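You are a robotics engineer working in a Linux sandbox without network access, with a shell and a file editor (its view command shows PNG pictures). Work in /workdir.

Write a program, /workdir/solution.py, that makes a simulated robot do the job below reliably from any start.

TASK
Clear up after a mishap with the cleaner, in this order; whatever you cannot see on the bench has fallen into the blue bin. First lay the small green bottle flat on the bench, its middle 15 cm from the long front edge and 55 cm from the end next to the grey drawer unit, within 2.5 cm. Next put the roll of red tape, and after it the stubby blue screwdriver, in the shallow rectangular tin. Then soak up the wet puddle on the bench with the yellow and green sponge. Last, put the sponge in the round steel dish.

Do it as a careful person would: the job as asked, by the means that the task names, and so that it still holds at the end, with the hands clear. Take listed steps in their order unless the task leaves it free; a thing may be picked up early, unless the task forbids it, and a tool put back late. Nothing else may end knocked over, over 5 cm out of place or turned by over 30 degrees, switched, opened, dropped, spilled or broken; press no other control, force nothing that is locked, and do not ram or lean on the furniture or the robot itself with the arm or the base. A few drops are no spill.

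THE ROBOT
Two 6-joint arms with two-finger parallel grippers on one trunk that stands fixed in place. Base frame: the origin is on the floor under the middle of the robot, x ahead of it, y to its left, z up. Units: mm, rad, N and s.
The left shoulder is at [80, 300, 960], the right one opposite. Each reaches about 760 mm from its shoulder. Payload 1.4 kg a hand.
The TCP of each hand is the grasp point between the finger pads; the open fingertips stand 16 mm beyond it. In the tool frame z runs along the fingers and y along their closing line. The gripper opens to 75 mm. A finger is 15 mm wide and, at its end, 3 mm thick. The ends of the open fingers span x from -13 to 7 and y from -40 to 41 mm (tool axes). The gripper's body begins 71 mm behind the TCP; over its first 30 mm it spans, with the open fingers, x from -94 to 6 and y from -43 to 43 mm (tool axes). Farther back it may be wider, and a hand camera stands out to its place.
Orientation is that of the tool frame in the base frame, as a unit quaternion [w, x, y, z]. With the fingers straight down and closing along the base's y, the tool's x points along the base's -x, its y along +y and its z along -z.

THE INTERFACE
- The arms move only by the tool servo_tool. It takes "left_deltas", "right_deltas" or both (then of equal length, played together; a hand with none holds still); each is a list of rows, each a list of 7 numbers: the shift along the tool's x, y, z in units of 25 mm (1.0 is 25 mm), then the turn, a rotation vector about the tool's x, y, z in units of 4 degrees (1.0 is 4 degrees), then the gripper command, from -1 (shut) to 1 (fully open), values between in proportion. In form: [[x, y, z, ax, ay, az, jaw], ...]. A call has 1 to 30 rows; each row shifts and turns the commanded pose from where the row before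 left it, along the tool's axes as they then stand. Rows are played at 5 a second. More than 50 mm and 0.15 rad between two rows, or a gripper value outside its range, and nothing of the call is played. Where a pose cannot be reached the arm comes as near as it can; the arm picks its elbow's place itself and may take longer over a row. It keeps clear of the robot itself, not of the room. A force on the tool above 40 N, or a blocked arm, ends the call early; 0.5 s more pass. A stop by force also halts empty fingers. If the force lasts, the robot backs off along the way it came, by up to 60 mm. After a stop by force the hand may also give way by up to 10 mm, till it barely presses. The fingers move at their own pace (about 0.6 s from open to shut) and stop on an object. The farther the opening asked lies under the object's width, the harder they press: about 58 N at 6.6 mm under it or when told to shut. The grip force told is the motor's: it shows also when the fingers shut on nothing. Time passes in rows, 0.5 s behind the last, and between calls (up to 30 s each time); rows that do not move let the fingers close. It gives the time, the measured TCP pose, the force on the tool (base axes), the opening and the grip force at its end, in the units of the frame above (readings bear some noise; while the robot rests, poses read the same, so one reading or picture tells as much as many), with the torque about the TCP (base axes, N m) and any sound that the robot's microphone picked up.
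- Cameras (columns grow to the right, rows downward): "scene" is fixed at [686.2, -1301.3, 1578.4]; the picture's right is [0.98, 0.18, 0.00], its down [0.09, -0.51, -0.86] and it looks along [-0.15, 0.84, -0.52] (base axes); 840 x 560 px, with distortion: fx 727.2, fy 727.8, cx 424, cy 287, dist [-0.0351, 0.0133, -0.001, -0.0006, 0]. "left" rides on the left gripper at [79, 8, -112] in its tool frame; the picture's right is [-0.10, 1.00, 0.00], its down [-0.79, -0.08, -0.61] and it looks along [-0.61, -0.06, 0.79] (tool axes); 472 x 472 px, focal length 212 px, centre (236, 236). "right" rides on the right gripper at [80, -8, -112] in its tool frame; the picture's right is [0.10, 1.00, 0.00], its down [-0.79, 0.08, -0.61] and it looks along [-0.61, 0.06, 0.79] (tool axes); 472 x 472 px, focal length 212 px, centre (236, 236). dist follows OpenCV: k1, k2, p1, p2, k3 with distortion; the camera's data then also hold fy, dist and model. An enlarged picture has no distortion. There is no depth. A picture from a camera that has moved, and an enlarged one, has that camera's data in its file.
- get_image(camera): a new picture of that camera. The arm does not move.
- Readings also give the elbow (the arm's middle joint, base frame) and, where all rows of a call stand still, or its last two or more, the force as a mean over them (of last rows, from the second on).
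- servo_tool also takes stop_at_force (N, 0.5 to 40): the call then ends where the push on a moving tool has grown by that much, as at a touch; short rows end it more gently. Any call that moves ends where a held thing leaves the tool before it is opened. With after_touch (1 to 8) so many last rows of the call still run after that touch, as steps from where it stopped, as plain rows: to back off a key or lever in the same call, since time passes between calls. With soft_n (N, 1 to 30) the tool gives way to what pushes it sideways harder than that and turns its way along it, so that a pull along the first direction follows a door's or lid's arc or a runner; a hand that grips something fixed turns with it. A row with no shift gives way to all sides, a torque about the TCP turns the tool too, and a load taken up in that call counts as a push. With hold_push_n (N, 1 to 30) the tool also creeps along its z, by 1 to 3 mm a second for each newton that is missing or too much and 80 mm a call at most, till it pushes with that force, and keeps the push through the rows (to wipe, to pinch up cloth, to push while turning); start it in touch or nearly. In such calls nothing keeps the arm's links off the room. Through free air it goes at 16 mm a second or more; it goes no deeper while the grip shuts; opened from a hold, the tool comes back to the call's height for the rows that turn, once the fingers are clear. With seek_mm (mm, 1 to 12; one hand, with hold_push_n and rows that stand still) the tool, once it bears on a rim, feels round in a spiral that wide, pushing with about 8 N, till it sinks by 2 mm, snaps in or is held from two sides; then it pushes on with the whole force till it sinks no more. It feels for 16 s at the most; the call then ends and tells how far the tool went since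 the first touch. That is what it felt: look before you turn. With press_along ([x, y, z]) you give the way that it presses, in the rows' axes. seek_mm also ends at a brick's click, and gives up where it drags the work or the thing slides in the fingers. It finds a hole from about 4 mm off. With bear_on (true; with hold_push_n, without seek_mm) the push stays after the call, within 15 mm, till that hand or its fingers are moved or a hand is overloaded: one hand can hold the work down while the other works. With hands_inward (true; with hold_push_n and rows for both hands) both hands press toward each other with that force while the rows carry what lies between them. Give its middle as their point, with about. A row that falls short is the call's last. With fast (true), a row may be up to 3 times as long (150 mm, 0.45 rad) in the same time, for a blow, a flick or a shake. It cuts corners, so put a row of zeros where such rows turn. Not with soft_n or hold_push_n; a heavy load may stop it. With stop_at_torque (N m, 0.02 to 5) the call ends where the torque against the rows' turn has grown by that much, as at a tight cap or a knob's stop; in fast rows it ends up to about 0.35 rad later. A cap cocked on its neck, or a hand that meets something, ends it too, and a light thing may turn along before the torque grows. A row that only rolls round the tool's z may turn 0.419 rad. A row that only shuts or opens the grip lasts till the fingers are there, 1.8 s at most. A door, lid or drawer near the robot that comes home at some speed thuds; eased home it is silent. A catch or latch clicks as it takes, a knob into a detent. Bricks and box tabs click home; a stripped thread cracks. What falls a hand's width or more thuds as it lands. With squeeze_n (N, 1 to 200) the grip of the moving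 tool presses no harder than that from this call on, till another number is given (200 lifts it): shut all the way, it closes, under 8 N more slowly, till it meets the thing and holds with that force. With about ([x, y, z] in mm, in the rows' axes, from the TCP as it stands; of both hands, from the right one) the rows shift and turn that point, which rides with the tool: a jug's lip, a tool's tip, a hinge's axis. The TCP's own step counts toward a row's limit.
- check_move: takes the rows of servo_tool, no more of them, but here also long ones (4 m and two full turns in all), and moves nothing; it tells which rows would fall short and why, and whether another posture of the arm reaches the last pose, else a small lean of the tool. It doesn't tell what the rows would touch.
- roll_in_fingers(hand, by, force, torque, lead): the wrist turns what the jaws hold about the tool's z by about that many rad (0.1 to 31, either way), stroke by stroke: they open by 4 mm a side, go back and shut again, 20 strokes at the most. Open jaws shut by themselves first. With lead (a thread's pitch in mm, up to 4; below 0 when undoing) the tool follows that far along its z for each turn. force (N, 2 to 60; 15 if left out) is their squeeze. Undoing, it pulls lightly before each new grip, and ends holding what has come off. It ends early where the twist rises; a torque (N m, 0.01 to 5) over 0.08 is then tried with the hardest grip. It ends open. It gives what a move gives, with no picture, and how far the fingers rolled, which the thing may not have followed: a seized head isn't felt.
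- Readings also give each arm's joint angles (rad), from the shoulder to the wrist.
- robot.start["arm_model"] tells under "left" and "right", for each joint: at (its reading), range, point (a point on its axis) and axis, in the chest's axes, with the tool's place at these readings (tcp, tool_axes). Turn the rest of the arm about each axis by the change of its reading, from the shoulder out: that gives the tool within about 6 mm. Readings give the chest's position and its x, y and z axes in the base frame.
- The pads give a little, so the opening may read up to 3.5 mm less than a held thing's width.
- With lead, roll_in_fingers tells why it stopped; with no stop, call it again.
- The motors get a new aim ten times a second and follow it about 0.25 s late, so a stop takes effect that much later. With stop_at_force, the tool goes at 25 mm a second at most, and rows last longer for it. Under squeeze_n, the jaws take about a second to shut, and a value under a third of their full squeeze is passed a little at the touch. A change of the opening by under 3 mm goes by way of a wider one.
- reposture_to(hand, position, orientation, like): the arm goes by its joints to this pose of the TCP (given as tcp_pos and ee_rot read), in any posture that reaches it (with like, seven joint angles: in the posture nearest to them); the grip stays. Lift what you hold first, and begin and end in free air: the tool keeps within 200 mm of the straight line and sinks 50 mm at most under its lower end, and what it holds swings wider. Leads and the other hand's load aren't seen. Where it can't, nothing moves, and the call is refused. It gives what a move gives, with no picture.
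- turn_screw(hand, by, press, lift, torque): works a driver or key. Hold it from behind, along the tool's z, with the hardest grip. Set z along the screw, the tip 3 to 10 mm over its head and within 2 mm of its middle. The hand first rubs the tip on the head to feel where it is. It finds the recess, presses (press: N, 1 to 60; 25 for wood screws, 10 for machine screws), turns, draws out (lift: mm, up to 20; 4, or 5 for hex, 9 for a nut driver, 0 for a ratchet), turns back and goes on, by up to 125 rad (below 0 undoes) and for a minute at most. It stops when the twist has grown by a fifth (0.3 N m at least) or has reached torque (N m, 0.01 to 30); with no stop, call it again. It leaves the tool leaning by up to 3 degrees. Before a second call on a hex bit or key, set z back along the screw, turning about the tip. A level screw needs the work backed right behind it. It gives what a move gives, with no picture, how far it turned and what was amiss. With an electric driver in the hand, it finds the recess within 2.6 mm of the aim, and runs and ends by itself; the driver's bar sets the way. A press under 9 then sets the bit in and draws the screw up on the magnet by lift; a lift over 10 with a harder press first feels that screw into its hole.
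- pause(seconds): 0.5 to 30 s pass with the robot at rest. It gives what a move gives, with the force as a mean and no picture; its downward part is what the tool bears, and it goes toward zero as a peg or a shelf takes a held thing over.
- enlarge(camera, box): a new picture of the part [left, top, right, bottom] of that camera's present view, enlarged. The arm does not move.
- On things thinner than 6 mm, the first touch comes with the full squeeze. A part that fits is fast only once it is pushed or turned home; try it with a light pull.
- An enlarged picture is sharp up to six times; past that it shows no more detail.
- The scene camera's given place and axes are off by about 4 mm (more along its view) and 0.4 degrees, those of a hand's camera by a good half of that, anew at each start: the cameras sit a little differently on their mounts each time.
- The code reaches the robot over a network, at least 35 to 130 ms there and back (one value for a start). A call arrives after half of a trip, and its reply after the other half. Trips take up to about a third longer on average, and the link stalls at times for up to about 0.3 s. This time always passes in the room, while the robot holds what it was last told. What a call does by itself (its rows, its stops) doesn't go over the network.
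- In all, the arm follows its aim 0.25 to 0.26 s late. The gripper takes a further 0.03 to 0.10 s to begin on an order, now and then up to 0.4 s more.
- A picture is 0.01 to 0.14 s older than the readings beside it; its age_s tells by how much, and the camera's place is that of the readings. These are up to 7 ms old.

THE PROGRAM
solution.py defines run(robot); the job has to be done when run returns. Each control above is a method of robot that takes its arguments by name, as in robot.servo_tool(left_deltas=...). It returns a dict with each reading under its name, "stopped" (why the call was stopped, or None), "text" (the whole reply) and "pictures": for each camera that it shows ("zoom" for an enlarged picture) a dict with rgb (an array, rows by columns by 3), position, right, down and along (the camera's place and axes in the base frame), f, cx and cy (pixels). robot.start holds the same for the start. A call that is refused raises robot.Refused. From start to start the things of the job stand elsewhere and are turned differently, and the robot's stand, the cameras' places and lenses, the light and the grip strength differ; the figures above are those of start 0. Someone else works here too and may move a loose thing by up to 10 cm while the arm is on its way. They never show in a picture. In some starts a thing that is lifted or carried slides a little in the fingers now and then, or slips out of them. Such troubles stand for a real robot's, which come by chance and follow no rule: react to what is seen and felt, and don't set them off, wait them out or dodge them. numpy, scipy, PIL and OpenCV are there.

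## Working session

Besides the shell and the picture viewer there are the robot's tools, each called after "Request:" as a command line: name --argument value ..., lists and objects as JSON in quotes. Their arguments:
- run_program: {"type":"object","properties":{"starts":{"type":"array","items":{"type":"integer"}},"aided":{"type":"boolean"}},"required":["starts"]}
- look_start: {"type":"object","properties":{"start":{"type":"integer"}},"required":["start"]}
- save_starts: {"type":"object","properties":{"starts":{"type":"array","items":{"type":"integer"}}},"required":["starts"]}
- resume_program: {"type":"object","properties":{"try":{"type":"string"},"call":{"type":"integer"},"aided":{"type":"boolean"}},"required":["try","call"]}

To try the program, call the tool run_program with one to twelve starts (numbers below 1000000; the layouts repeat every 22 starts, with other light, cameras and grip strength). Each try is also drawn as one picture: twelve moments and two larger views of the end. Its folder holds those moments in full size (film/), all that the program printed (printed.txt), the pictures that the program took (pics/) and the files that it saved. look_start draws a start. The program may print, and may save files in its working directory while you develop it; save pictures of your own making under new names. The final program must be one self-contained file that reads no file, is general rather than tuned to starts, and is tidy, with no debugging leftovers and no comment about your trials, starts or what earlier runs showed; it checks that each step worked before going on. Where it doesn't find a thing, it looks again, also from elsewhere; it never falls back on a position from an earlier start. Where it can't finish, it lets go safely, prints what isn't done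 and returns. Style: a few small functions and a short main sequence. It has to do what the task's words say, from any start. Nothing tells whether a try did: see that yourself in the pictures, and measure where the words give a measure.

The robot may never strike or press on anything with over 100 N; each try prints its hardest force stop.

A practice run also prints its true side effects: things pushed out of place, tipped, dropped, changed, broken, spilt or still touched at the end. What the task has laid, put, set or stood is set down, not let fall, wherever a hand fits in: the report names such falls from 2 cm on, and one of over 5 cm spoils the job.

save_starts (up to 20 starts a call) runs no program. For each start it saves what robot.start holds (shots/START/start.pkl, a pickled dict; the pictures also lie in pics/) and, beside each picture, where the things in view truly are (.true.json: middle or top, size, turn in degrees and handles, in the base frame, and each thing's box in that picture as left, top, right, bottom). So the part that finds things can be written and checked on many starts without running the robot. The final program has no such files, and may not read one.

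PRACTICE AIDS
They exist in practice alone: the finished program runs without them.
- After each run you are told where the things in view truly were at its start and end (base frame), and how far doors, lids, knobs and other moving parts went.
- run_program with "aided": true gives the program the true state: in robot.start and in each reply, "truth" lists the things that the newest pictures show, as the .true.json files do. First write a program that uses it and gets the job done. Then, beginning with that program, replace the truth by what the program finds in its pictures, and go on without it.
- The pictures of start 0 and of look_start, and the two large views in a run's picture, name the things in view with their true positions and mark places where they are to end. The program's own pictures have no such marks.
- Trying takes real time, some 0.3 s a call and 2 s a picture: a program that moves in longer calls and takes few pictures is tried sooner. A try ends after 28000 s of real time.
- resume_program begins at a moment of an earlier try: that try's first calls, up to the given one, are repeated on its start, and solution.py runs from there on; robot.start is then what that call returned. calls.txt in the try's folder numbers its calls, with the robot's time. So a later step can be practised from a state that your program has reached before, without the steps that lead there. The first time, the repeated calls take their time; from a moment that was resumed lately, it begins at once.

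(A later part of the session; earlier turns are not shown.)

Request:
run_program --starts '[23,32,37,39,40,42,43]' --aided true

```text
start 23: the program ran to its end; ended at 524 s after 277 calls; force stops 0; side effects: none; picture: runs/019_start23/film.png
truly, at the start (base frame, mm): cleaner bottle middle [484.0, -229.0, 786.0], turned -166.0 degrees; insulating tape middle [541.0, -168.0, 773.0], turned -90.0 degrees; cleaner tin middle [510.0, -471.0, 776.0], turned 146.0 degrees; stubby screwdriver middle [460.0, -140.0, 780.0], turned -90.0 degrees; sponge middle [619.0, 39.0, 776.0]; screw dish middle [478.0, 295.0, 781.0], turned 92.0 degrees; bottle cap middle [471.0, -179.0, 786.0], turned -166.0 degrees; steel bin middle [520.0, -180.0, 802.0], turned -90.0 degrees; core offcut middle [575.0, -261.0, 767.0], turned 8.0 degrees; core offcut middle [514.0, -90.0, 767.0], turned 109.0 degrees; choke core middle [706.0, -347.0, 778.0], turned -125.0 degrees; copper coil middle [702.0, -360.0, 778.0], turned -125.0 degrees; dust brush middle [700.0, 230.0, 768.0], turned -86.0 degrees; copper coil middle [716.0, -339.0, 778.0], turned -125.0 degrees; steel yoke middle [731.0, -365.0, 778.0], turned -125.0 degrees; copper coil middle [715.0, -429.0, 778.0], turned -70.0 degrees
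truly, at the end (base frame, mm): cleaner bottle middle [535.0, 30.0, 781.0], turned 105.0 degrees; wide bench top top [600.0, -120.0, 760.0], turned -90.0 degrees; insulating tape middle [527.0, -498.0, 773.0], turned -106.0 degrees; cleaner tin middle [510.0, -474.0, 776.0], turned 146.0 degrees; stubby screwdriver middle [504.0, -464.0, 788.0], turned -72.0 degrees; sponge middle [480.0, 292.0, 790.0]; screw dish middle [478.0, 295.0, 781.0], turned 92.0 degrees; core offcut middle [575.0, -261.0, 767.0], turned 9.0 degrees; steel bin middle [520.0, -180.0, 802.0], turned -90.0 degrees; copper coil middle [702.0, -360.0, 778.0], turned -125.0 degrees; choke core middle [706.0, -347.0, 778.0], turned -125.0 degrees; choke core middle [715.0, -442.0, 778.0], turned -70.0 degrees; copper coil middle [715.0, -429.0, 778.0], turned -70.0 degrees; copper coil middle [716.0, -339.0, 778.0], turned -125.0 degrees; copper coil middle [723.0, -452.0, 778.0], turned -70.0 degrees; steel yoke middle [731.0, -365.0, 778.0], turned -125.0 degrees
truly, parts that move: supply rocker switch turns from -11 (shut) to 11 (open) degrees: -11 at the start, -11 to -11 on the way, -11 at the end; dead supply fan wheel turns from 0 (shut) to 360 (open) degrees: 0 at the start, 0 to 0 on the way, 0 at the end; supply fan wheel turns from 0 (shut) to 360 (open) degrees: 0 at the start, 0 to 0 on the way, 0 at the end; scrap scale tare button slides from 0 (shut) to 2 (open) mm: -0 at the start, -0 to -0 on the way, -0 at the end
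DROPPED sponge [516. 438. 919.]
Trying again, because the left arm was stopped: practice drop.
DROPPED tape [ 519. -156.  847.]
Trying again, because the right arm was stopped: practice drop.
DROPPED driver [ 461. -112.  870.]
Trying again, because the right arm was stopped: practice drop.
Trying again, because the screwdriver is not where it was.

start 32: the program ran to its end; ended at 579 s after 300 calls; force stops 0; side effects: none; picture: runs/019_start32/film.png
truly, at the start (base frame, mm): cleaner bottle middle [484.0, -179.0, 786.0], turned -166.0 degrees; wide bench top top [600.0, -70.0, 760.0], turned -90.0 degrees; insulating tape middle [541.0, -118.0, 773.0], turned -90.0 degrees; cleaner tin middle [546.0, -459.0, 776.0], turned -48.0 degrees; stubby screwdriver middle [460.0, -90.0, 780.0], turned -90.0 degrees; sponge middle [641.0, 84.0, 776.0]; screw dish middle [489.0, 352.0, 781.0], turned 47.0 degrees; bottle cap middle [471.0, -129.0, 786.0], turned -166.0 degrees; steel bin middle [520.0, -130.0, 802.0], turned -90.0 degrees; core offcut middle [514.0, -40.0, 767.0], turned 109.0 degrees; copper coil middle [702.0, -310.0, 778.0], turned -125.0 degrees; choke core middle [706.0, -297.0, 778.0], turned -125.0 degrees; dust brush middle [700.0, 280.0, 768.0], turned -86.0 degrees; core offcut middle [574.0, -46.0, 767.0], turned -71.0 degrees; copper coil middle [716.0, -289.0, 778.0], turned -125.0 degrees; copper coil middle [715.0, -379.0, 778.0], turned -70.0 degrees
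truly, at the end (base frame, mm): cleaner bottle middle [536.0, 77.0, 782.0], turned 100.0 degrees; wide bench top top [600.0, -70.0, 760.0], turned -90.0 degrees; insulating tape middle [549.0, -487.0, 773.0], turned -126.0 degrees; cleaner tin middle [541.0, -457.0, 776.0], turned -52.0 degrees; stubby screwdriver middle [533.0, -442.0, 787.0], turned -90.0 degrees; sponge middle [493.0, 360.0, 790.0]; screw dish middle [491.0, 359.0, 781.0], turned 44.0 degrees; core offcut middle [575.0, -211.0, 767.0], turned 8.0 degrees; scrap scale tare button middle [704.0, 460.0, 779.0], slid to -0.0 (shut 0.0, open 2.0); choke core middle [715.0, -392.0, 778.0], turned -70.0 degrees; copper coil middle [715.0, -379.0, 778.0], turned -70.0 degrees; copper coil middle [702.0, -310.0, 778.0], turned -125.0 degrees; copper coil middle [723.0, -402.0, 778.0], turned -70.0 degrees; steel bin middle [520.0, -130.0, 802.0], turned -90.0 degrees; choke core middle [706.0, -297.0, 778.0], turned -125.0 degrees; copper coil middle [716.0, -289.0, 778.0], turned -125.0 degrees
truly, parts that move: supply rocker switch turns from -11 (shut) to 11 (open) degrees: -11 at the start, -11 to -11 on the way, -11 at the end; dead supply fan wheel turns from 0 (shut) to 360 (open) degrees: 0 at the start, 0 to 0 on the way, 0 at the end; supply fan wheel turns from 0 (shut) to 360 (open) degrees: 0 at the start, 0 to 0 on the way, 0 at the end; scrap scale tare button slides from 0 (shut) to 2 (open) mm: -0 at the start, -0 to -0 on the way, -0 at the end
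DROPPED sponge [538. 381. 903.]
Trying again, because the left arm was stopped: practice drop.
DROPPED bottle [ 487. -172.  870.]
Trying again, because the right arm was stopped: practice drop.
DROPPED tape [ 525. -107.  865.]
Trying again, because the right arm was stopped: practice drop.
Trying again, because the right arm was stopped: stopped in row 6 (right hand): the held thing left the tool; the commanded pose is now the measured one.
Trying again, because the screwdriver is not where it was.

start 37: the program ran to its end; ended at 614 s after 338 calls; force stops 0; side effects: none; picture: runs/019_start37/film.png
truly, at the start (base frame, mm): cleaner bottle middle [484.0, -179.0, 786.0], turned -166.0 degrees; insulating tape middle [541.0, -118.0, 773.0], turned -90.0 degrees; cleaner tin middle [445.0, -399.0, 776.0], turned -107.0 degrees; stubby screwdriver middle [460.0, -90.0, 780.0], turned -90.0 degrees; sponge middle [626.0, 96.0, 776.0]; screw dish middle [493.0, 322.0, 781.0], turned -10.0 degrees; bottle cap middle [471.0, -129.0, 786.0], turned -166.0 degrees; core offcut middle [575.0, -211.0, 767.0], turned 8.0 degrees; steel bin middle [520.0, -130.0, 802.0], turned -90.0 degrees; core offcut middle [514.0, -40.0, 767.0], turned 109.0 degrees; copper coil middle [702.0, -310.0, 778.0], turned -125.0 degrees; choke core middle [706.0, -297.0, 778.0], turned -125.0 degrees; dust brush middle [700.0, 280.0, 768.0], turned -86.0 degrees; core offcut middle [574.0, -46.0, 767.0], turned -71.0 degrees; copper coil middle [716.0, -289.0, 778.0], turned -125.0 degrees; copper coil middle [715.0, -379.0, 778.0], turned -70.0 degrees
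truly, at the end (base frame, mm): cleaner bottle middle [530.0, 85.0, 782.0], turned 100.0 degrees; wide bench top top [600.0, -70.0, 760.0], turned -90.0 degrees; insulating tape middle [444.0, -431.0, 773.0], turned -140.0 degrees; cleaner tin middle [442.0, -401.0, 776.0], turned -107.0 degrees; stubby screwdriver middle [445.0, -383.0, 787.0], turned -64.0 degrees; sponge middle [505.0, 314.0, 806.0]; screw dish middle [501.0, 315.0, 781.0], turned 6.0 degrees; core offcut middle [575.0, -211.0, 767.0], turned 9.0 degrees; scrap scale tare button middle [704.0, 460.0, 779.0], slid to -0.0 (shut 0.0, open 2.0); choke core middle [715.0, -392.0, 778.0], turned -70.0 degrees; copper coil middle [715.0, -379.0, 778.0], turned -70.0 degrees; copper coil middle [723.0, -402.0, 778.0], turned -70.0 degrees; copper coil middle [702.0, -310.0, 778.0], turned -125.0 degrees; steel bin middle [520.0, -130.0, 802.0], turned -90.0 degrees; choke core middle [706.0, -297.0, 778.0], turned -125.0 degrees; dust brush middle [700.0, 280.0, 768.0], turned -86.0 degrees
truly, parts that move: scrap scale tare button slides from 0 (shut) to 2 (open) mm: -0 at the start, -0 to -0 on the way, -0 at the end; supply rocker switch turns from -11 (shut) to 11 (open) degrees: -11 at the start, -11 to -11 on the way, -11 at the end; supply fan wheel turns from 0 (shut) to 360 (open) degrees: 0 at the start, 0 to 0 on the way, 0 at the end; dead supply fan wheel turns from 0 (shut) to 360 (open) degrees: 0 at the start, 0 to 0 on the way, 0 at the end
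DROPPED sponge [530. 378. 903.]
Trying again, because the left arm was stopped: practice drop.
DROPPED tape [ 521. -110.  840.]
Trying again, because the right arm was stopped: practice drop.
DROPPED driver [455. -60. 870.]
Trying again, because the right arm was stopped: practice drop.
Trying again, because the tin is not where it was.

start 39: the program ran to its end; ended at 496 s after 274 calls; force stops 0; side effects: none; picture: runs/019_start39/film.png
truly, at the start (base frame, mm): cleaner bottle middle [484.0, -229.0, 786.0], turned -166.0 degrees; insulating tape middle [541.0, -168.0, 773.0], turned -90.0 degrees; cleaner tin middle [439.0, -505.0, 776.0], turned -131.0 degrees; stubby screwdriver middle [460.0, -140.0, 780.0], turned -90.0 degrees; sponge middle [564.0, 123.0, 776.0]; screw dish middle [482.0, 284.0, 781.0], turned 156.0 degrees; bottle cap middle [471.0, -179.0, 786.0], turned -166.0 degrees; steel bin middle [520.0, -180.0, 802.0], turned -90.0 degrees; core offcut middle [575.0, -261.0, 767.0], turned 8.0 degrees; core offcut middle [514.0, -90.0, 767.0], turned 109.0 degrees; core offcut middle [574.0, -96.0, 767.0], turned -71.0 degrees; choke core middle [706.0, -347.0, 778.0], turned -125.0 degrees; copper coil middle [702.0, -360.0, 778.0], turned -125.0 degrees; dust brush middle [700.0, 230.0, 768.0], turned -86.0 degrees; copper coil middle [716.0, -339.0, 778.0], turned -125.0 degrees; scrap scale tare button middle [704.0, 410.0, 779.0], slid to -0.0 (shut 0.0, open 2.0)
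truly, at the end (base frame, mm): cleaner bottle middle [534.0, 23.0, 782.0], turned 95.0 degrees; wide bench top top [600.0, -120.0, 760.0], turned -90.0 degrees; insulating tape middle [437.0, -523.0, 773.0], turned 155.0 degrees; cleaner tin middle [457.0, -507.0, 776.0], turned -137.0 degrees; stubby screwdriver middle [474.0, -509.0, 787.0], turned -150.0 degrees; sponge middle [484.0, 284.0, 790.0]; screw dish middle [482.0, 284.0, 781.0], turned 156.0 degrees; core offcut middle [575.0, -261.0, 767.0], turned 9.0 degrees; steel bin middle [520.0, -179.0, 802.0], turned -90.0 degrees; scrap scale tare button middle [704.0, 410.0, 779.0], slid to -0.0 (shut 0.0, open 2.0); copper coil middle [702.0, -360.0, 778.0], turned -125.0 degrees; choke core middle [715.0, -442.0, 778.0], turned -70.0 degrees; choke core middle [706.0, -347.0, 778.0], turned -125.0 degrees; copper coil middle [715.0, -429.0, 778.0], turned -70.0 degrees; copper coil middle [723.0, -452.0, 778.0], turned -70.0 degrees; copper coil middle [716.0, -339.0, 778.0], turned -125.0 degrees
truly, parts that move: scrap scale tare button slides from 0 (shut) to 2 (open) mm: -0 at the start, -0 to -0 on the way, -0 at the end; supply rocker switch turns from -11 (shut) to 11 (open) degrees: -11 at the start, -11 to -11 on the way, -11 at the end; supply fan wheel turns from 0 (shut) to 360 (open) degrees: 0 at the start, 0 to 0 on the way, 0 at the end
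DROPPED sponge [504. 367. 899.]
Trying again, because the left arm was stopped: practice drop.
DROPPED bottle [ 474. -214.  869.]
Trying again, because the right arm was stopped: practice drop.
DROPPED driver [ 463. -115.  850.]
Trying again, because the right arm was stopped: practice drop.
Trying again, because something is under the right hand.

start 40: the program ran to its end; ended at 546 s after 302 calls; force stops 0; side effects: sponge was dropped, not set down; sponge was let fall 9 cm into its place; picture: runs/019_start40/film.png
truly, at the start (base frame, mm): cleaner bottle middle [484.0, -179.0, 786.0], turned -166.0 degrees; insulating tape middle [541.0, -118.0, 773.0], turned -90.0 degrees; cleaner tin middle [479.0, -340.0, 776.0], turned -51.0 degrees; stubby screwdriver middle [460.0, -90.0, 780.0], turned -90.0 degrees; sponge middle [649.0, 76.0, 776.0]; screw dish middle [530.0, 336.0, 781.0], turned 68.0 degrees; bottle cap middle [471.0, -129.0, 786.0], turned -166.0 degrees; core offcut middle [575.0, -211.0, 767.0], turned 8.0 degrees; steel bin middle [520.0, -130.0, 802.0], turned -90.0 degrees; core offcut middle [514.0, -40.0, 767.0], turned 109.0 degrees; copper coil middle [702.0, -310.0, 778.0], turned -125.0 degrees; choke core middle [706.0, -297.0, 778.0], turned -125.0 degrees; dust brush middle [700.0, 280.0, 768.0], turned -86.0 degrees; core offcut middle [574.0, -46.0, 767.0], turned -71.0 degrees; copper coil middle [716.0, -289.0, 778.0], turned -125.0 degrees; copper coil middle [715.0, -379.0, 778.0], turned -70.0 degrees
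truly, at the end (base frame, mm): cleaner bottle middle [535.0, 74.0, 782.0], turned 93.0 degrees; wide bench top top [600.0, -70.0, 760.0], turned -90.0 degrees; insulating tape middle [448.0, -327.0, 773.0], turned 3.0 degrees; cleaner tin middle [476.0, -340.0, 776.0], turned -48.0 degrees; stubby screwdriver middle [483.0, -353.0, 788.0], turned 173.0 degrees; sponge middle [533.0, 334.0, 790.0]; screw dish middle [529.0, 335.0, 781.0], turned 69.0 degrees; scrap scale tare button middle [704.0, 460.0, 779.0], slid to -0.0 (shut 0.0, open 2.0); choke core middle [715.0, -392.0, 778.0], turned -70.0 degrees; copper coil middle [715.0, -379.0, 778.0], turned -70.0 degrees; copper coil middle [723.0, -402.0, 778.0], turned -70.0 degrees; copper coil middle [702.0, -310.0, 778.0], turned -125.0 degrees; steel bin middle [510.0, -131.0, 802.0], turned -90.0 degrees; choke core middle [706.0, -297.0, 778.0], turned -125.0 degrees; dust brush middle [700.0, 280.0, 768.0], turned -86.0 degrees; steel yoke middle [744.0, -381.0, 778.0], turned -70.0 degrees
truly, parts that move: scrap scale tare button slides from 0 (shut) to 2 (open) mm: -0 at the start, -0 to -0 on the way, -0 at the end; supply rocker switch turns from -11 (shut) to 11 (open) degrees: -11 at the start, -11 to -11 on the way, -11 at the end; dead supply fan wheel turns from 0 (shut) to 360 (open) degrees: 0 at the start, 0 to 0 on the way, 0 at the end; supply fan wheel turns from 0 (shut) to 360 (open) degrees: 0 at the start, 0 to 0 on the way, 0 at the end
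DROPPED sponge [539. 381. 904.]
Trying again, because the left arm was stopped: practice drop.
DROPPED bottle [ 487. -176.  880.]
Trying again, because the right arm was stopped: practice drop.
DROPPED driver [462. -71. 853.]
Trying again, because the right arm was stopped: practice drop.

start 42: the program ran to its end; ended at 466 s after 264 calls; force stops 0; side effects: none; picture: runs/019_start42/film.png
truly, at the start (base frame, mm): cleaner bottle middle [434.0, -179.0, 786.0], turned -166.0 degrees; wide bench top top [550.0, -70.0, 760.0], turned -90.0 degrees; insulating tape middle [491.0, -118.0, 773.0], turned -90.0 degrees; cleaner tin middle [408.0, -447.0, 776.0], turned -29.0 degrees; stubby screwdriver middle [410.0, -90.0, 780.0], turned -90.0 degrees; sponge middle [588.0, 97.0, 776.0]; screw dish middle [517.0, 444.0, 781.0], turned -7.0 degrees; bottle cap middle [421.0, -129.0, 786.0], turned -166.0 degrees; steel bin middle [470.0, -130.0, 802.0], turned -90.0 degrees; copper coil middle [652.0, -310.0, 778.0], turned -125.0 degrees; choke core middle [656.0, -297.0, 778.0], turned -125.0 degrees; dust brush middle [650.0, 280.0, 768.0], turned -86.0 degrees; copper coil middle [666.0, -289.0, 778.0], turned -125.0 degrees; core offcut middle [464.0, -40.0, 767.0], turned 109.0 degrees; copper coil middle [665.0, -379.0, 778.0], turned -70.0 degrees; choke core middle [665.0, -392.0, 778.0], turned -70.0 degrees
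truly, at the end (base frame, mm): cleaner bottle middle [487.0, 76.0, 782.0], turned -75.0 degrees; insulating tape middle [390.0, -424.0, 773.0], turned 77.0 degrees; cleaner tin middle [407.0, -445.0, 776.0], turned -32.0 degrees; stubby screwdriver middle [410.0, -462.0, 788.0], turned 137.0 degrees; sponge middle [518.0, 447.0, 790.0]; screw dish middle [517.0, 444.0, 781.0], turned -7.0 degrees; scrap scale tare button middle [654.0, 460.0, 779.0], slid to -0.0 (shut 0.0, open 2.0); core offcut middle [525.0, -211.0, 767.0], turned 9.0 degrees; choke core middle [665.0, -392.0, 778.0], turned -70.0 degrees; copper coil middle [665.0, -379.0, 778.0], turned -70.0 degrees; copper coil middle [673.0, -402.0, 778.0], turned -70.0 degrees; copper coil middle [652.0, -310.0, 778.0], turned -125.0 degrees; choke core middle [656.0, -297.0, 778.0], turned -125.0 degrees; steel yoke middle [694.0, -381.0, 778.0], turned -70.0 degrees; dust brush middle [650.0, 280.0, 768.0], turned -86.0 degrees; copper coil middle [666.0, -289.0, 778.0], turned -125.0 degrees
truly, parts that move: supply rocker switch turns from -11 (shut) to 11 (open) degrees: -11 at the start, -11 to -11 on the way, -11 at the end; scrap scale tare button slides from 0 (shut) to 2 (open) mm: -0 at the start, -0 to -0 on the way, -0 at the end; supply fan wheel turns from 0 (shut) to 360 (open) degrees: 0 at the start, 0 to 0 on the way, 0 at the end
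DROPPED sponge [542. 176. 913.]
Trying again, because the left arm was stopped: practice drop.
DROPPED bottle [ 433. -174.  854.]
Trying again, because the right arm was stopped: practice drop.
DROPPED driver [414. -67. 866.]
Trying again, because the right arm was stopped: practice drop.

start 43: the program ran to its end; ended at 483 s after 250 calls; force stops 0; side effects: none; picture: runs/019_start43/film.png
truly, at the start (base frame, mm): cleaner bottle middle [484.0, -229.0, 786.0], turned -166.0 degrees; insulating tape middle [541.0, -168.0, 773.0], turned -90.0 degrees; cleaner tin middle [440.0, -525.0, 776.0], turned -25.0 degrees; stubby screwdriver middle [460.0, -140.0, 780.0], turned -90.0 degrees; sponge middle [584.0, 115.0, 776.0]; screw dish middle [533.0, 361.0, 781.0], turned -170.0 degrees; bottle cap middle [471.0, -179.0, 786.0], turned -166.0 degrees; steel bin middle [520.0, -180.0, 802.0], turned -90.0 degrees; core offcut middle [575.0, -261.0, 767.0], turned 8.0 degrees; core offcut middle [514.0, -90.0, 767.0], turned 109.0 degrees; core offcut middle [574.0, -96.0, 767.0], turned -71.0 degrees; choke core middle [706.0, -347.0, 778.0], turned -125.0 degrees; copper coil middle [702.0, -360.0, 778.0], turned -125.0 degrees; dust brush middle [700.0, 230.0, 768.0], turned -86.0 degrees; copper coil middle [716.0, -339.0, 778.0], turned -125.0 degrees; steel yoke middle [731.0, -365.0, 778.0], turned -125.0 degrees
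truly, at the end (base frame, mm): cleaner bottle middle [535.0, 27.0, 781.0], turned -77.0 degrees; wide bench top top [600.0, -120.0, 760.0], turned -90.0 degrees; insulating tape middle [476.0, -524.0, 773.0], turned -130.0 degrees; cleaner tin middle [445.0, -525.0, 776.0], turned -23.0 degrees; stubby screwdriver middle [428.0, -518.0, 787.0], turned 22.0 degrees; sponge middle [534.0, 360.0, 790.0]; screw dish middle [533.0, 361.0, 781.0], turned -170.0 degrees; core offcut middle [575.0, -261.0, 767.0], turned 9.0 degrees; steel bin middle [520.0, -180.0, 802.0], turned -90.0 degrees; scrap scale tare button middle [704.0, 410.0, 779.0], slid to -0.0 (shut 0.0, open 2.0); copper coil middle [702.0, -360.0, 778.0], turned -125.0 degrees; choke core middle [715.0, -442.0, 778.0], turned -70.0 degrees; choke core middle [706.0, -347.0, 778.0], turned -125.0 degrees; copper coil middle [715.0, -429.0, 778.0], turned -70.0 degrees; copper coil middle [723.0, -452.0, 778.0], turned -70.0 degrees; copper coil middle [716.0, -339.0, 778.0], turned -125.0 degrees
truly, parts that move: supply rocker switch turns from -11 (shut) to 11 (open) degrees: -11 at the start, -11 to -11 on the way, -11 at the end; scrap scale tare button slides from 0 (shut) to 2 (open) mm: -0 at the start, -0 to -0 on the way, -0 at the end; supply fan wheel turns from 0 (shut) to 360 (open) degrees: 0 at the start, 0 to 0 on the way, 0 at the end
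DROPPED bottle [ 482. -240.  877.]
Trying again, because the right arm was stopped: practice drop.
DROPPED tape [ 516. -166.  891.]
Trying again, because the right arm was stopped: practice drop.
DROPPED driver [ 460. -112.  876.]
Trying again, because the right arm was stopped: practice drop.
```

```bash
cd /workdir && ls && cat build.sh && wc -l p1_see.py p2_move.py p3_task.py && cat p1_see.py
```

```text
__pycache__
build.sh
cache.py
crop.py
dev.py
dev_sponge.py
drop.py
e1.py
e2.py
e3.py
ed.py
explib.py
intin.py
jl.py
mont.py
off.py
old
p1_see.py
p2_move.py
p3_task.py
pics
pud.py
pud2.py
pud3.py
runs
shots
show.py
slam.py
solution.py
start0
t1.py
t10.py
t11.py
t12.py
t13.py
t14.py
t15.py
t16.py
t2.py
t20.py
t21.py
t22.py
t23.py
t24.py
t25.py
t26.py
t27.py
t28.py
t29.py
t3.py
t30.py
t31.py
t32.py
t33.py
t34.py
t35.py
t4.py
t5.py
t6.py
t7.py
t8.py
t9.py
tinlog.py
tools.py
truepose.py
v
wetshow.py
x1.py
x2.py
x3.py
x4.py
#!/bin/bash
# usage: build.sh task_part [dev]
cd /workdir; cat p1_see.py p2_move.py $1 > solution.py; [ "$2" = dev ] && cat dev.py >> solution.py; python3 -m py_compile solution.py && wc -l solution.py
  410 p1_see.py
  255 p2_move.py
  430 p3_task.py
 1095 total
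"""Clear the bench: lay the bottle down, tin the tape and the screwdriver, wipe the puddle.

The arms' readings are some degrees off, so every hand picture is first tied to the earlier
ones by the speckle of the bench top. Things are then found by matching their outlines in
top-down views, and grips are chosen for reach and clearance. Units: mm and degrees.
"""
from contextlib import suppress
from dataclasses import dataclass
from functools import lru_cache
from itertools import combinations, product
from operator import itemgetter

import cv2
import numpy as np
from scipy.optimize import least_squares
from scipy.spatial import ConvexHull
from scipy.spatial.distance import cdist
from scipy.spatial.transform import Rotation

BENCH_Z = 760.0
GOAL_FROM_FRONT, GOAL_FROM_END = 150.0, 550.0
TAPE_CORNER = np.array([28.5, 11.5, 0])  # the tape's middle when it lies in a corner of the tin
UP = np.array([0, 0, 1.0])
first = itemgetter(0)

VIEWS = []  # the pictures that are tied to each other, those of the survey first
EDGES = []  # (inward normal, offset) of the bench's front edge and of its end by the drawers


class Setback(Exception):
    """A step went wrong and may be tried again."""


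class Unfinished(Exception):
    """The job can't go on."""


# ---------------------------------------------------------------- the things

def ring(radius, z, n=24):
    a = np.linspace(0, 2 * np.pi, n, endpoint=False)
    return np.c_[radius * np.cos(a), radius * np.sin(a), np.full(n, z)]


def oblong(length, width, corner, z):
    arc = ring(corner, z) @ turn(7.5).T
    return arc + np.sign(arc) * [length / 2 - corner, width / 2 - corner, 0]


def rod(height, *sections):
    """Points of a round body that lies along x, from its (x, radius) sections."""
    return np.vstack([ring(r, x)[:, ::-1] + [0, 0, height] for x, r in sections])


def turn(yaw):
    return Rotation.from_rotvec(np.multiply.outer(yaw, UP), degrees=True).as_matrix()


@dataclass(frozen=True)
class Grip:
    point: tuple    # between the pads, in the thing's frame; they close along its y
    width: float    # opening on the thing
    opening: float  # opening that goes round it
    short: float    # how far the TCP stays behind the point
    squeeze: float


@dataclass(eq=False)
class Form:
    """One way that a thing can lie."""
    parts: list   # (colour, corners of a convex part), painted in this order
    level: float  # height above its support of the plane in which it is matched
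    grips: tuple = ()


class Thing:
    def __init__(self, name, symmetry, sure, *forms):
        self.name, self.forms, self.form = name, forms, forms[0]
        self.symmetry = symmetry  # it looks the same after this turn; 0 if round
        self.sure = sure          # match score from which it counts as found
        self.pose = None          # (place of its foot, yaw) when last seen
        self.glimpse = None       # place of a doubtful match in the last search

    def placed(self, points, pose=None):
        foot, yaw = pose or self.pose
        return points @ turn(yaw).T + foot

    def local(self, points):
        return (points - self.pose[0]) @ turn(self.pose[1])

    @property
    def corners(self):
        return np.vstack([points for _, points in self.form.parts])


def slab(length, width, corner, height):
    return np.r_[oblong(length, width, corner, 0), oblong(length, width, corner, height)]


def screwdriver(rise, blue):
    """The screwdriver with its shaft propped up by this angle."""
    tilt, heel = Rotation.from_euler("y", -rise, degrees=True), np.array([-10, 0, 0])
    parts = [("edge", (31, 4), (71, 4)), (blue, (-24, 8), (-15, 16)), (blue, (20, 13.5), (31, 13.5)),
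             ("black", (-14, 17), (2, 17.5), (19, 13.5))]
    return Form([(colour, tilt.apply(rod(16.5, *sections) - heel) + heel) for colour, *sections in parts],
                16.5, (Grip((2, 0, 16.5), 35, 47, 7, 30),))


BIN = Thing("blue bin", 180, 0.35, Form([("blue", slab(240, 200, 12, 85))], 85))
TIN = Thing("tin", 180, 0.26, Form([("steel", np.r_[oblong(125, 92, 12, 32), oblong(123, 90, 12, 3)]),
                                    ("rim", oblong(124, 91, 12, 32))], 32))
DISH = Thing("dish", 0, 0.22, Form([("sheen", ring(74, 42, 48)), ("rim", ring(74, 42, 48))], 42))
BOTTLE = Thing("bottle", 360, 0.35, Form([("green", rod(22, (-56, 22), (20, 22), (42, 12))),
                                          ("white", rod(22, (44, 13), (60, 13)))], 22,
                                         tuple(Grip((x, 0, 22), 44, 62, 4, 30) for x in (-10, 5))))
TAPE = Thing("tape", 0, 0.35, Form([("red", np.r_[ring(31, 0), ring(31, 19)]), (None, ring(21, 19))], 19,
                                   (Grip((0, 24, 9.5), 14, 32, 10, 30),)))
DRIVER = Thing("screwdriver", 360, 0.4, screwdriver(0, "cobalt"), screwdriver(14, "blue"))
SPONGE = Thing("sponge", 180, 0.52,
               Form([("foam", slab(90, 60, 6, 32))], 32, tuple(Grip((x, 0, 19), 48, 75, 5, 11) for x in (-15, 0, 15))),
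               Form([("foam", slab(90, 32, 6, 62))], 40, (Grip((0, 0, 36), 31, 75, 5, 11),)))
VESSELS = BIN, TIN, DISH
THINGS = *VESSELS, SPONGE, BOTTLE, TAPE, DRIVER


def inset(points):
    """How far points lie inside the edges of the bench."""
    return np.min([points @ normal - offset for normal, offset in EDGES], 0)


def inside(vessel, xy, margin=0):
    outline = vessel.placed(vessel.corners)[:, :2].astype(np.float32)
    return cv2.pointPolygonTest(cv2.convexHull(outline), tuple(map(float, xy[:2])), True) > margin


def support_z(xy):
    """Height of the bench, or of the floor of the vessel that stands at xy."""
    for vessel, floor in ((BIN, 4), (TIN, 4), (DISH, 12)):
        if vessel.pose and inside(vessel, xy):
            return BENCH_Z + floor
    return BENCH_Z


# ---------------------------------------------------------------- pictures

def ramp(value, off, on):
    return np.clip((value - off) / (on - off), 0, 1)


@lru_cache(8)
def colour_maps(view):
    """How well each pixel fits each named colour (0 to 1), judged against the bench's colour."""
    rgb = cv2.GaussianBlur(view.picture["rgb"].astype(np.float32), (0, 0), 0.7)
    r, g, b = np.log((rgb + 3) / view.bench).transpose(2, 0, 1)
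    light, rg, bg = (r + g + b) / 3, r - g, b - g
    plain = ramp(np.maximum(abs(rg), abs(bg)), 0.24, 0.15)
    green = ramp(-rg, 0.17, 0.33) * ramp(-bg, 0.04, 0.16)
    yellow = ramp(-bg, 0.3, 0.5) * ramp(rg, 0.42, 0.3)
    metal = ramp(light, -2.0, -1.5) * plain
    sheen = ramp(cv2.GaussianBlur(rg + bg, (0, 0), 1), 0.01, 0.05) * metal
    edge = ramp(np.hypot(cv2.Sobel(light, -1, 1, 0), cv2.Sobel(light, -1, 0, 1)), 0.15, 0.6)
    return {"green": green, "foam": np.maximum(green, yellow), "edge": edge, "rim": edge,
            "red": ramp(rg, 0.45, 0.8) * ramp(bg, -0.4, -0.25),
            "blue": ramp(b - r, 0.12, 0.3) * ramp(bg, 0.03, 0.12),
            "cobalt": ramp(bg, 0.38, 0.5),
            "white": ramp(light, -0.6, -0.3) * ramp(bg, 0.0, 0.05) * plain,
            "black": ramp(light, -0.85, -1.1) * plain,
            "sheen": sheen, "steel": np.maximum(sheen, ramp(light, -0.3, -0.6) * metal),
            "bench": ramp(light, -0.7, -0.5) * plain, "light": light, "cool": b - r}


def grid(centre, half, step, z):
    """A square of points at height z; columns run along x, rows along y."""
    ticks = np.arange(-round(half / step), round(half / step) + 1) * step
    x, y = np.meshgrid(ticks + centre[0], ticks + centre[1])
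    return np.dstack([x, y, np.full_like(x, z)])


class View:
    """A hand picture, and the error (shift, turn about the TCP) of the pose read with it."""

    def __init__(self, picture, tcp, in_the_way, effects, error, earlier):
        self.picture, self.tcp, self.effects, self.error = picture, tcp, effects, error
        self.axes = np.array([picture["right"], picture["down"], picture["along"]])
        self.centre = np.array([picture["cx"], picture["cy"]]) - 0.5
        self.free = np.ones(picture["rgb"].shape[:2], np.float32)
        for body in in_the_way:
            outline = self.project(body, np.zeros(6)).clip(-3000, 3000).astype(np.int32)
            cv2.fillConvexPoly(self.free, cv2.convexHull(outline), 0)
        self.free = cv2.erode(self.free, np.ones((9, 9)))
        pixels = picture["rgb"][self.free > 0].astype(np.float32)
        low, high = np.percentile(pixels.min(1), [80, 97])
        self.bench = np.median(pixels[(pixels.min(1) >= low) & (pixels.min(1) <= high)], 0)
        usual = np.median([view.bench for view in earlier[:3] or [self]], 0)
        if np.ptp(np.log(self.bench / usual)) > 0.09:  # no bench in sight
            self.bench = 0.8 * usual

    def frame(self, error=None):
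        error = self.error if error is None else error
        twist = cv2.Rodrigues(np.radians(error[3:]))[0]
        return self.tcp + error[:3] + twist @ (self.picture["position"] - self.tcp), self.axes @ twist.T

    def project(self, points, error=None):
        eye, axes = self.frame(error)
        q = (points - eye) @ axes.T
        return q[..., :2] / np.maximum(q[..., 2:], 1) * self.picture["f"] + self.centre

    def on_bench(self, pixels, error=None):
        eye, axes = self.frame(error)
        rays = np.c_[(pixels - self.centre) / self.picture["f"], np.ones(len(pixels))] @ axes
        return eye + rays * (BENCH_Z - eye[2]) / np.minimum(rays[:, 2:], -0.01)

    def top_down(self, points, *colours):
        """Which of the points are in plain sight, and the named colour maps there."""
        pixels = self.project(points).astype(np.float32)
        images = [self.free] + [colour_maps(self)[c] for c in colours]
        return [cv2.remap(image, pixels, None, cv2.INTER_LINEAR) for image in images]

    def find_marks(self, step=1.5):
        """SIFT features of the bench's speckle, taken from a top-down view."""
        eye, _ = self.frame()
        half = min(2.2 * (eye[2] - BENCH_Z), 480)
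        points = grid(eye, half, step, BENCH_Z)
        free, bench, light = self.top_down(points, "bench", "light")
        usable = (free * bench > 0.9) & (np.linalg.norm(points[..., :2] - eye[:2], axis=2) < half)
        usable = cv2.erode((usable & (not EDGES or inset(points) > 5)).astype(np.uint8), np.ones((5, 5)))
        speckle = np.clip(128 + 900.0 * usable * (light - local_mean(light, usable, 10 / step)), 0, 255)
        sift = cv2.SIFT_create(1500, contrastThreshold=0.02)
        keys = list({k.pt: k for k in sift.detect(speckle.astype(np.uint8), usable)}.values())
        for key in keys:
            key.angle = 0
        keys, self.descriptors = sift.compute(speckle.astype(np.uint8), keys)
        self.marks = self.project(np.array([(*k.pt, 0) for k in keys]).reshape(-1, 3) * step + points[0, 0])


def local_mean(image, weight, sigma):
    weight = weight.astype(np.float32)
    return cv2.GaussianBlur(image * weight, (0, 0), sigma) / (cv2.GaussianBlur(weight, (0, 0), sigma) + 1e-4)


def common_marks(view, others, most=120):
    """Links (other view, view, pixels there, pixels here) by bench marks that fit one plane."""
    here, pairs = view.on_bench(view.marks)[:, :2], []
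    for k, other in enumerate(others):
        if min(len(view.marks), len(other.marks)) >= 12:
            there = other.on_bench(other.marks)[:, :2]
            near = (cdist(there, here) < 70).astype(np.uint8)
            rivals = cv2.BFMatcher().knnMatch(other.descriptors, view.descriptors, 2, mask=near)
            pairs += [(k, m[0].queryIdx, m[0].trainIdx, *there[m[0].queryIdx]) for m in rivals
                      if len(m) == 2 and m[0].distance < 0.8 * m[1].distance]
    if len(pairs) < 12:
        return []
    pairs, there = np.array(pairs)[:, :3].astype(int), np.array(pairs)[:, 3:]
    _, fits = cv2.findHomography(there, here[pairs[:, 2]], cv2.RANSAC, 2.0)
    if fits is None or len(set(pairs[fits.ravel() > 0, 2])) < 12:
        return []
    which, theirs, mine = np.random.default_rng(0).permutation(pairs[fits.ravel() > 0])[:most].T
    return [(others[k], view, others[k].marks[theirs[which == k]], view.marks[mine[which == k]])
            for k in set(which)]


def align(views, links, shift_sd, turn_sd):
    """Adjust the errors of these views till the linked marks agree."""
    expected = np.array([view.error for view in views])

    def misfit(change):
        change = change.reshape(-1, 6)
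        for view, error in zip(views, expected + change):
            view.error = error
        gaps = [(b.project(a.on_bench(in_a)) - in_b).ravel() for a, b, in_a, in_b in links]
        return np.concatenate([(change / np.repeat([shift_sd, turn_sd], 3)).ravel()]
                              + [gap / (1 + gap ** 2) ** 0.25 for gap in gaps])

    misfit(least_squares(misfit, np.zeros(expected.size), max_nfev=20).x)


# ---------------------------------------------------------------- finding things

def template(thing, pose, eye, step):
    """Weights for each colour: plus along the inside of the outline seen from eye, minus outside."""
    middle = pose[0] + thing.form.level * UP
    outlines = []
    for colour, points in thing.form.parts:
        rays = thing.placed(points, pose) - eye
        flat = eye + rays * (middle[2] - eye[2]) / np.minimum(rays[:, 2:], -20) - middle
        outlines.append((colour, flat[:, :2].clip(-250, 250) / step))
    half = int(max(abs(outline).max() for _, outline in outlines) + 8 / step)
    masks = {colour: np.zeros((2 * half + 1,) * 2, np.uint8) for colour, _ in outlines if colour}
    for colour, outline in outlines:
        hull = cv2.convexHull(((outline + half) * 16).astype(np.int32))
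        if colour == "rim":
            cv2.polylines(masks[colour], [hull], True, 1, max(1, round(2 / step)), shift=4)
        else:
            for name, mask in masks.items():
                cv2.fillConvexPoly(mask, hull, int(name == colour), shift=4)
    weights = []
    for mask in masks.values():
        inner = (mask > 0) & (cv2.distanceTransform(mask, cv2.DIST_L2, 3) <= 9 / step)
        outer = (mask == 0) & (cv2.distanceTransform(1 - mask, cv2.DIST_L2, 3) <= 6.5 / step)
        weights.append((inner / max(inner.sum(), 1) - outer / outer.sum()).astype(np.float32) / 2)
    return weights


def in_sight(view, thing, points):
    """Which points of a thing are hidden neither by the hand nor by the walls of the bin that it lies in."""
    free, eye, (*size, rim) = view.top_down(points)[0], view.frame()[0], BIN.corners.max(0)
    if thing in VESSELS or not inside(BIN, points.mean((0, 1))):
        return free
    part = np.minimum((BENCH_Z + rim - points[..., 2:]) / (eye[2] - points[..., 2:]), 1)
    return free * (abs(BIN.local(points + part * (eye - points))[..., :2]) < size).all(-1)


def best_matches(view, thing, centre, radius, yaws, step):
    """Score (up to 1) and pose of each yaw's best match within radius of centre, the best first."""
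    foot = np.array([centre[0], centre[1], BENCH_Z if thing in VESSELS else support_z(centre)])
    stencils = [template(thing, (foot, yaw), view.frame()[0], step) for yaw in yaws]
    margin, reach = max(len(s[0]) for s in stencils) // 2, round(radius / step)
    points = grid(foot, (margin + reach) * step, step, foot[2] + thing.form.level)
    _, *maps = view.top_down(points, *dict.fromkeys(colour for colour, _ in thing.form.parts if colour))
    free = in_sight(view, thing, points)
    votes, on_bench = [free * (2 * m - 1) for m in maps], inset(points[margin:-margin, margin:-margin]) > 0
    results = []
    for yaw, stencil in zip(yaws, stencils):
        cut = slice(margin - len(stencil[0]) // 2, len(free) - margin + len(stencil[0]) // 2)
        fits = [cv2.matchTemplate(vote[cut, cut], weights, cv2.TM_CCORR) for vote, weights in zip(votes, stencil)]
        _, score, _, at = cv2.minMaxLoc(np.prod(np.clip(fits, 0.03, 1), 0) ** (1 / len(fits)) * on_bench)
        results.append((score, (foot + np.append(np.array(at) - reach, 0) * step, yaw)))
    return sorted(results, key=first, reverse=True)


def refine(view, thing, foot, yaw):
    """The best match close to a pose."""
    spread = np.arange(-3, 4) if thing.symmetry else np.zeros(1)
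    for radius, yaw_step, step in ((30, 5, 2), (6, 1.5, 1)):
        score, (foot, yaw) = best_matches(view, thing, foot, radius, yaw + yaw_step * spread, step)[0]
    return score, (foot, yaw)


def spot(thing, views, centre, radius):
    """Search views for a thing and note its pose, if found. Where it last was, less evidence will do."""
    last, last_form, matches = thing.pose, thing.form, []
    yaws = np.arange(0, thing.symmetry or 1, 10) + (last[1] - thing.symmetry / 2 if last else 0)
    for thing.form, view in product(thing.forms, views):
        leads = [pose for _, pose in best_matches(view, thing, centre, radius, yaws, 3)[:3]]
        for lead in filter(None, [last, *leads]):
            score, pose = refine(view, thing, *lead)
            score *= 1 if thing.form is thing.forms[0] else 0.9
            stayed = last and np.linalg.norm(pose[0] - last[0]) < 28
            matches.append(((score > thing.sure * (0.45 if stayed else 1), score), pose, thing.form))
    note("spots", thing, matches)
    (found, score), pose, form = max(matches, key=first)
    thing.pose, thing.form = (pose, form) if found else (last, last_form)
    thing.glimpse = pose[0] if not found and score > 0.6 * thing.sure else None
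    return found


def confirm(thing, view):
    """Renew a thing's pose from close by, trusting a slanting view less along its line of sight.

    Tells whether it can still be where it was.
    """
    seen = in_sight(view, thing, thing.placed(thing.corners)[None]).mean()
    score, (foot, yaw) = refine(view, thing, *thing.pose)
    note("confirm", thing, score, (foot, yaw), seen)
    sight = foot + thing.form.level * UP - view.frame()[0]
    slant = sight * [1, 1, 0] / np.linalg.norm(sight)
    shift = (np.eye(3) - np.outer(slant, slant)) @ (foot - thing.pose[0])
    if score < thing.sure * 0.4 or np.linalg.norm(shift) > 20 or abs(yaw - thing.pose[1]) > 14:
        return seen < 0.45
    thing.pose = thing.pose[0] + shift, yaw
    return True


def find_edge(inward):
    """Normal and offset of the long line, about square to inward, where the bright top begins."""
    points, rise, seen = grid([550, 0], 800, 2, BENCH_Z)[:, 250:550], 0, 0
    for view in VIEWS:
        (free_a, outer), (free_b, inner) = (view.top_down(points + side * inward, "light") for side in (-3, 3))
        rise, seen = rise + free_a * free_b * np.clip(inner - outer, -0.3, 0.3), seen + free_a * free_b
    lines = []
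    for normal in (turn(angle) @ inward for angle in ([0] if EDGES else np.arange(-5, 5, 0.25))):
        sums = np.bincount((points @ normal / 2 + 1000.5).astype(int).ravel(), (rise / np.maximum(seen, 1)).ravel())
        lines.append((sums.max(), normal, (sums.argmax() - 1000) * 2))
    strength, normal, offset = max(lines, key=first)
    if strength < 20:
        raise Unfinished("an edge of the bench is not to be seen")
    return normal, offset


def wetness(views, points, surroundings):
    """How much darker and bluer than its surroundings the bare bench looks; a puddle gives about 1."""
    bare = inset(points) > 6
    for vessel in VESSELS:
        bare &= np.linalg.norm(points - vessel.pose[0], axis=2) > np.hypot(*vessel.corners.T[:2]).max() + 10
    total, seen = 0, 0
    for view in views:
        free, bench, *maps = view.top_down(points, "bench", "cool", "light")
        usable = cv2.erode((bare & (free * bench > 0.9)).astype(np.uint8), np.ones((5, 5)))
        cool, light = (local_mean(m, usable, 1.5) - local_mean(m, usable, surroundings / 2) for m in maps)
        total, seen = total + usable * np.minimum(cool - 0.3 * light, 2 * cool) / 0.07, seen + usable
    return np.where(seen > 0, total / np.maximum(seen, 1), np.nan)


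def find_puddle(views):
    """Points, 2 mm apart, of the largest wet patch in reach; None if there is none."""
    points = grid([450, 0], 700, 2, BENCH_Z)[:, 250:480]
    wet = cv2.morphologyEx((wetness(views, points, 50) > 0.45).astype(np.uint8), cv2.MORPH_OPEN, np.ones((5, 5)))
    _, labels = cv2.connectedComponents(wet)
    sizes = np.bincount(labels.ravel(), wet.ravel())
    return points[labels == sizes.argmax()] if sizes.max() > 200 else None
```

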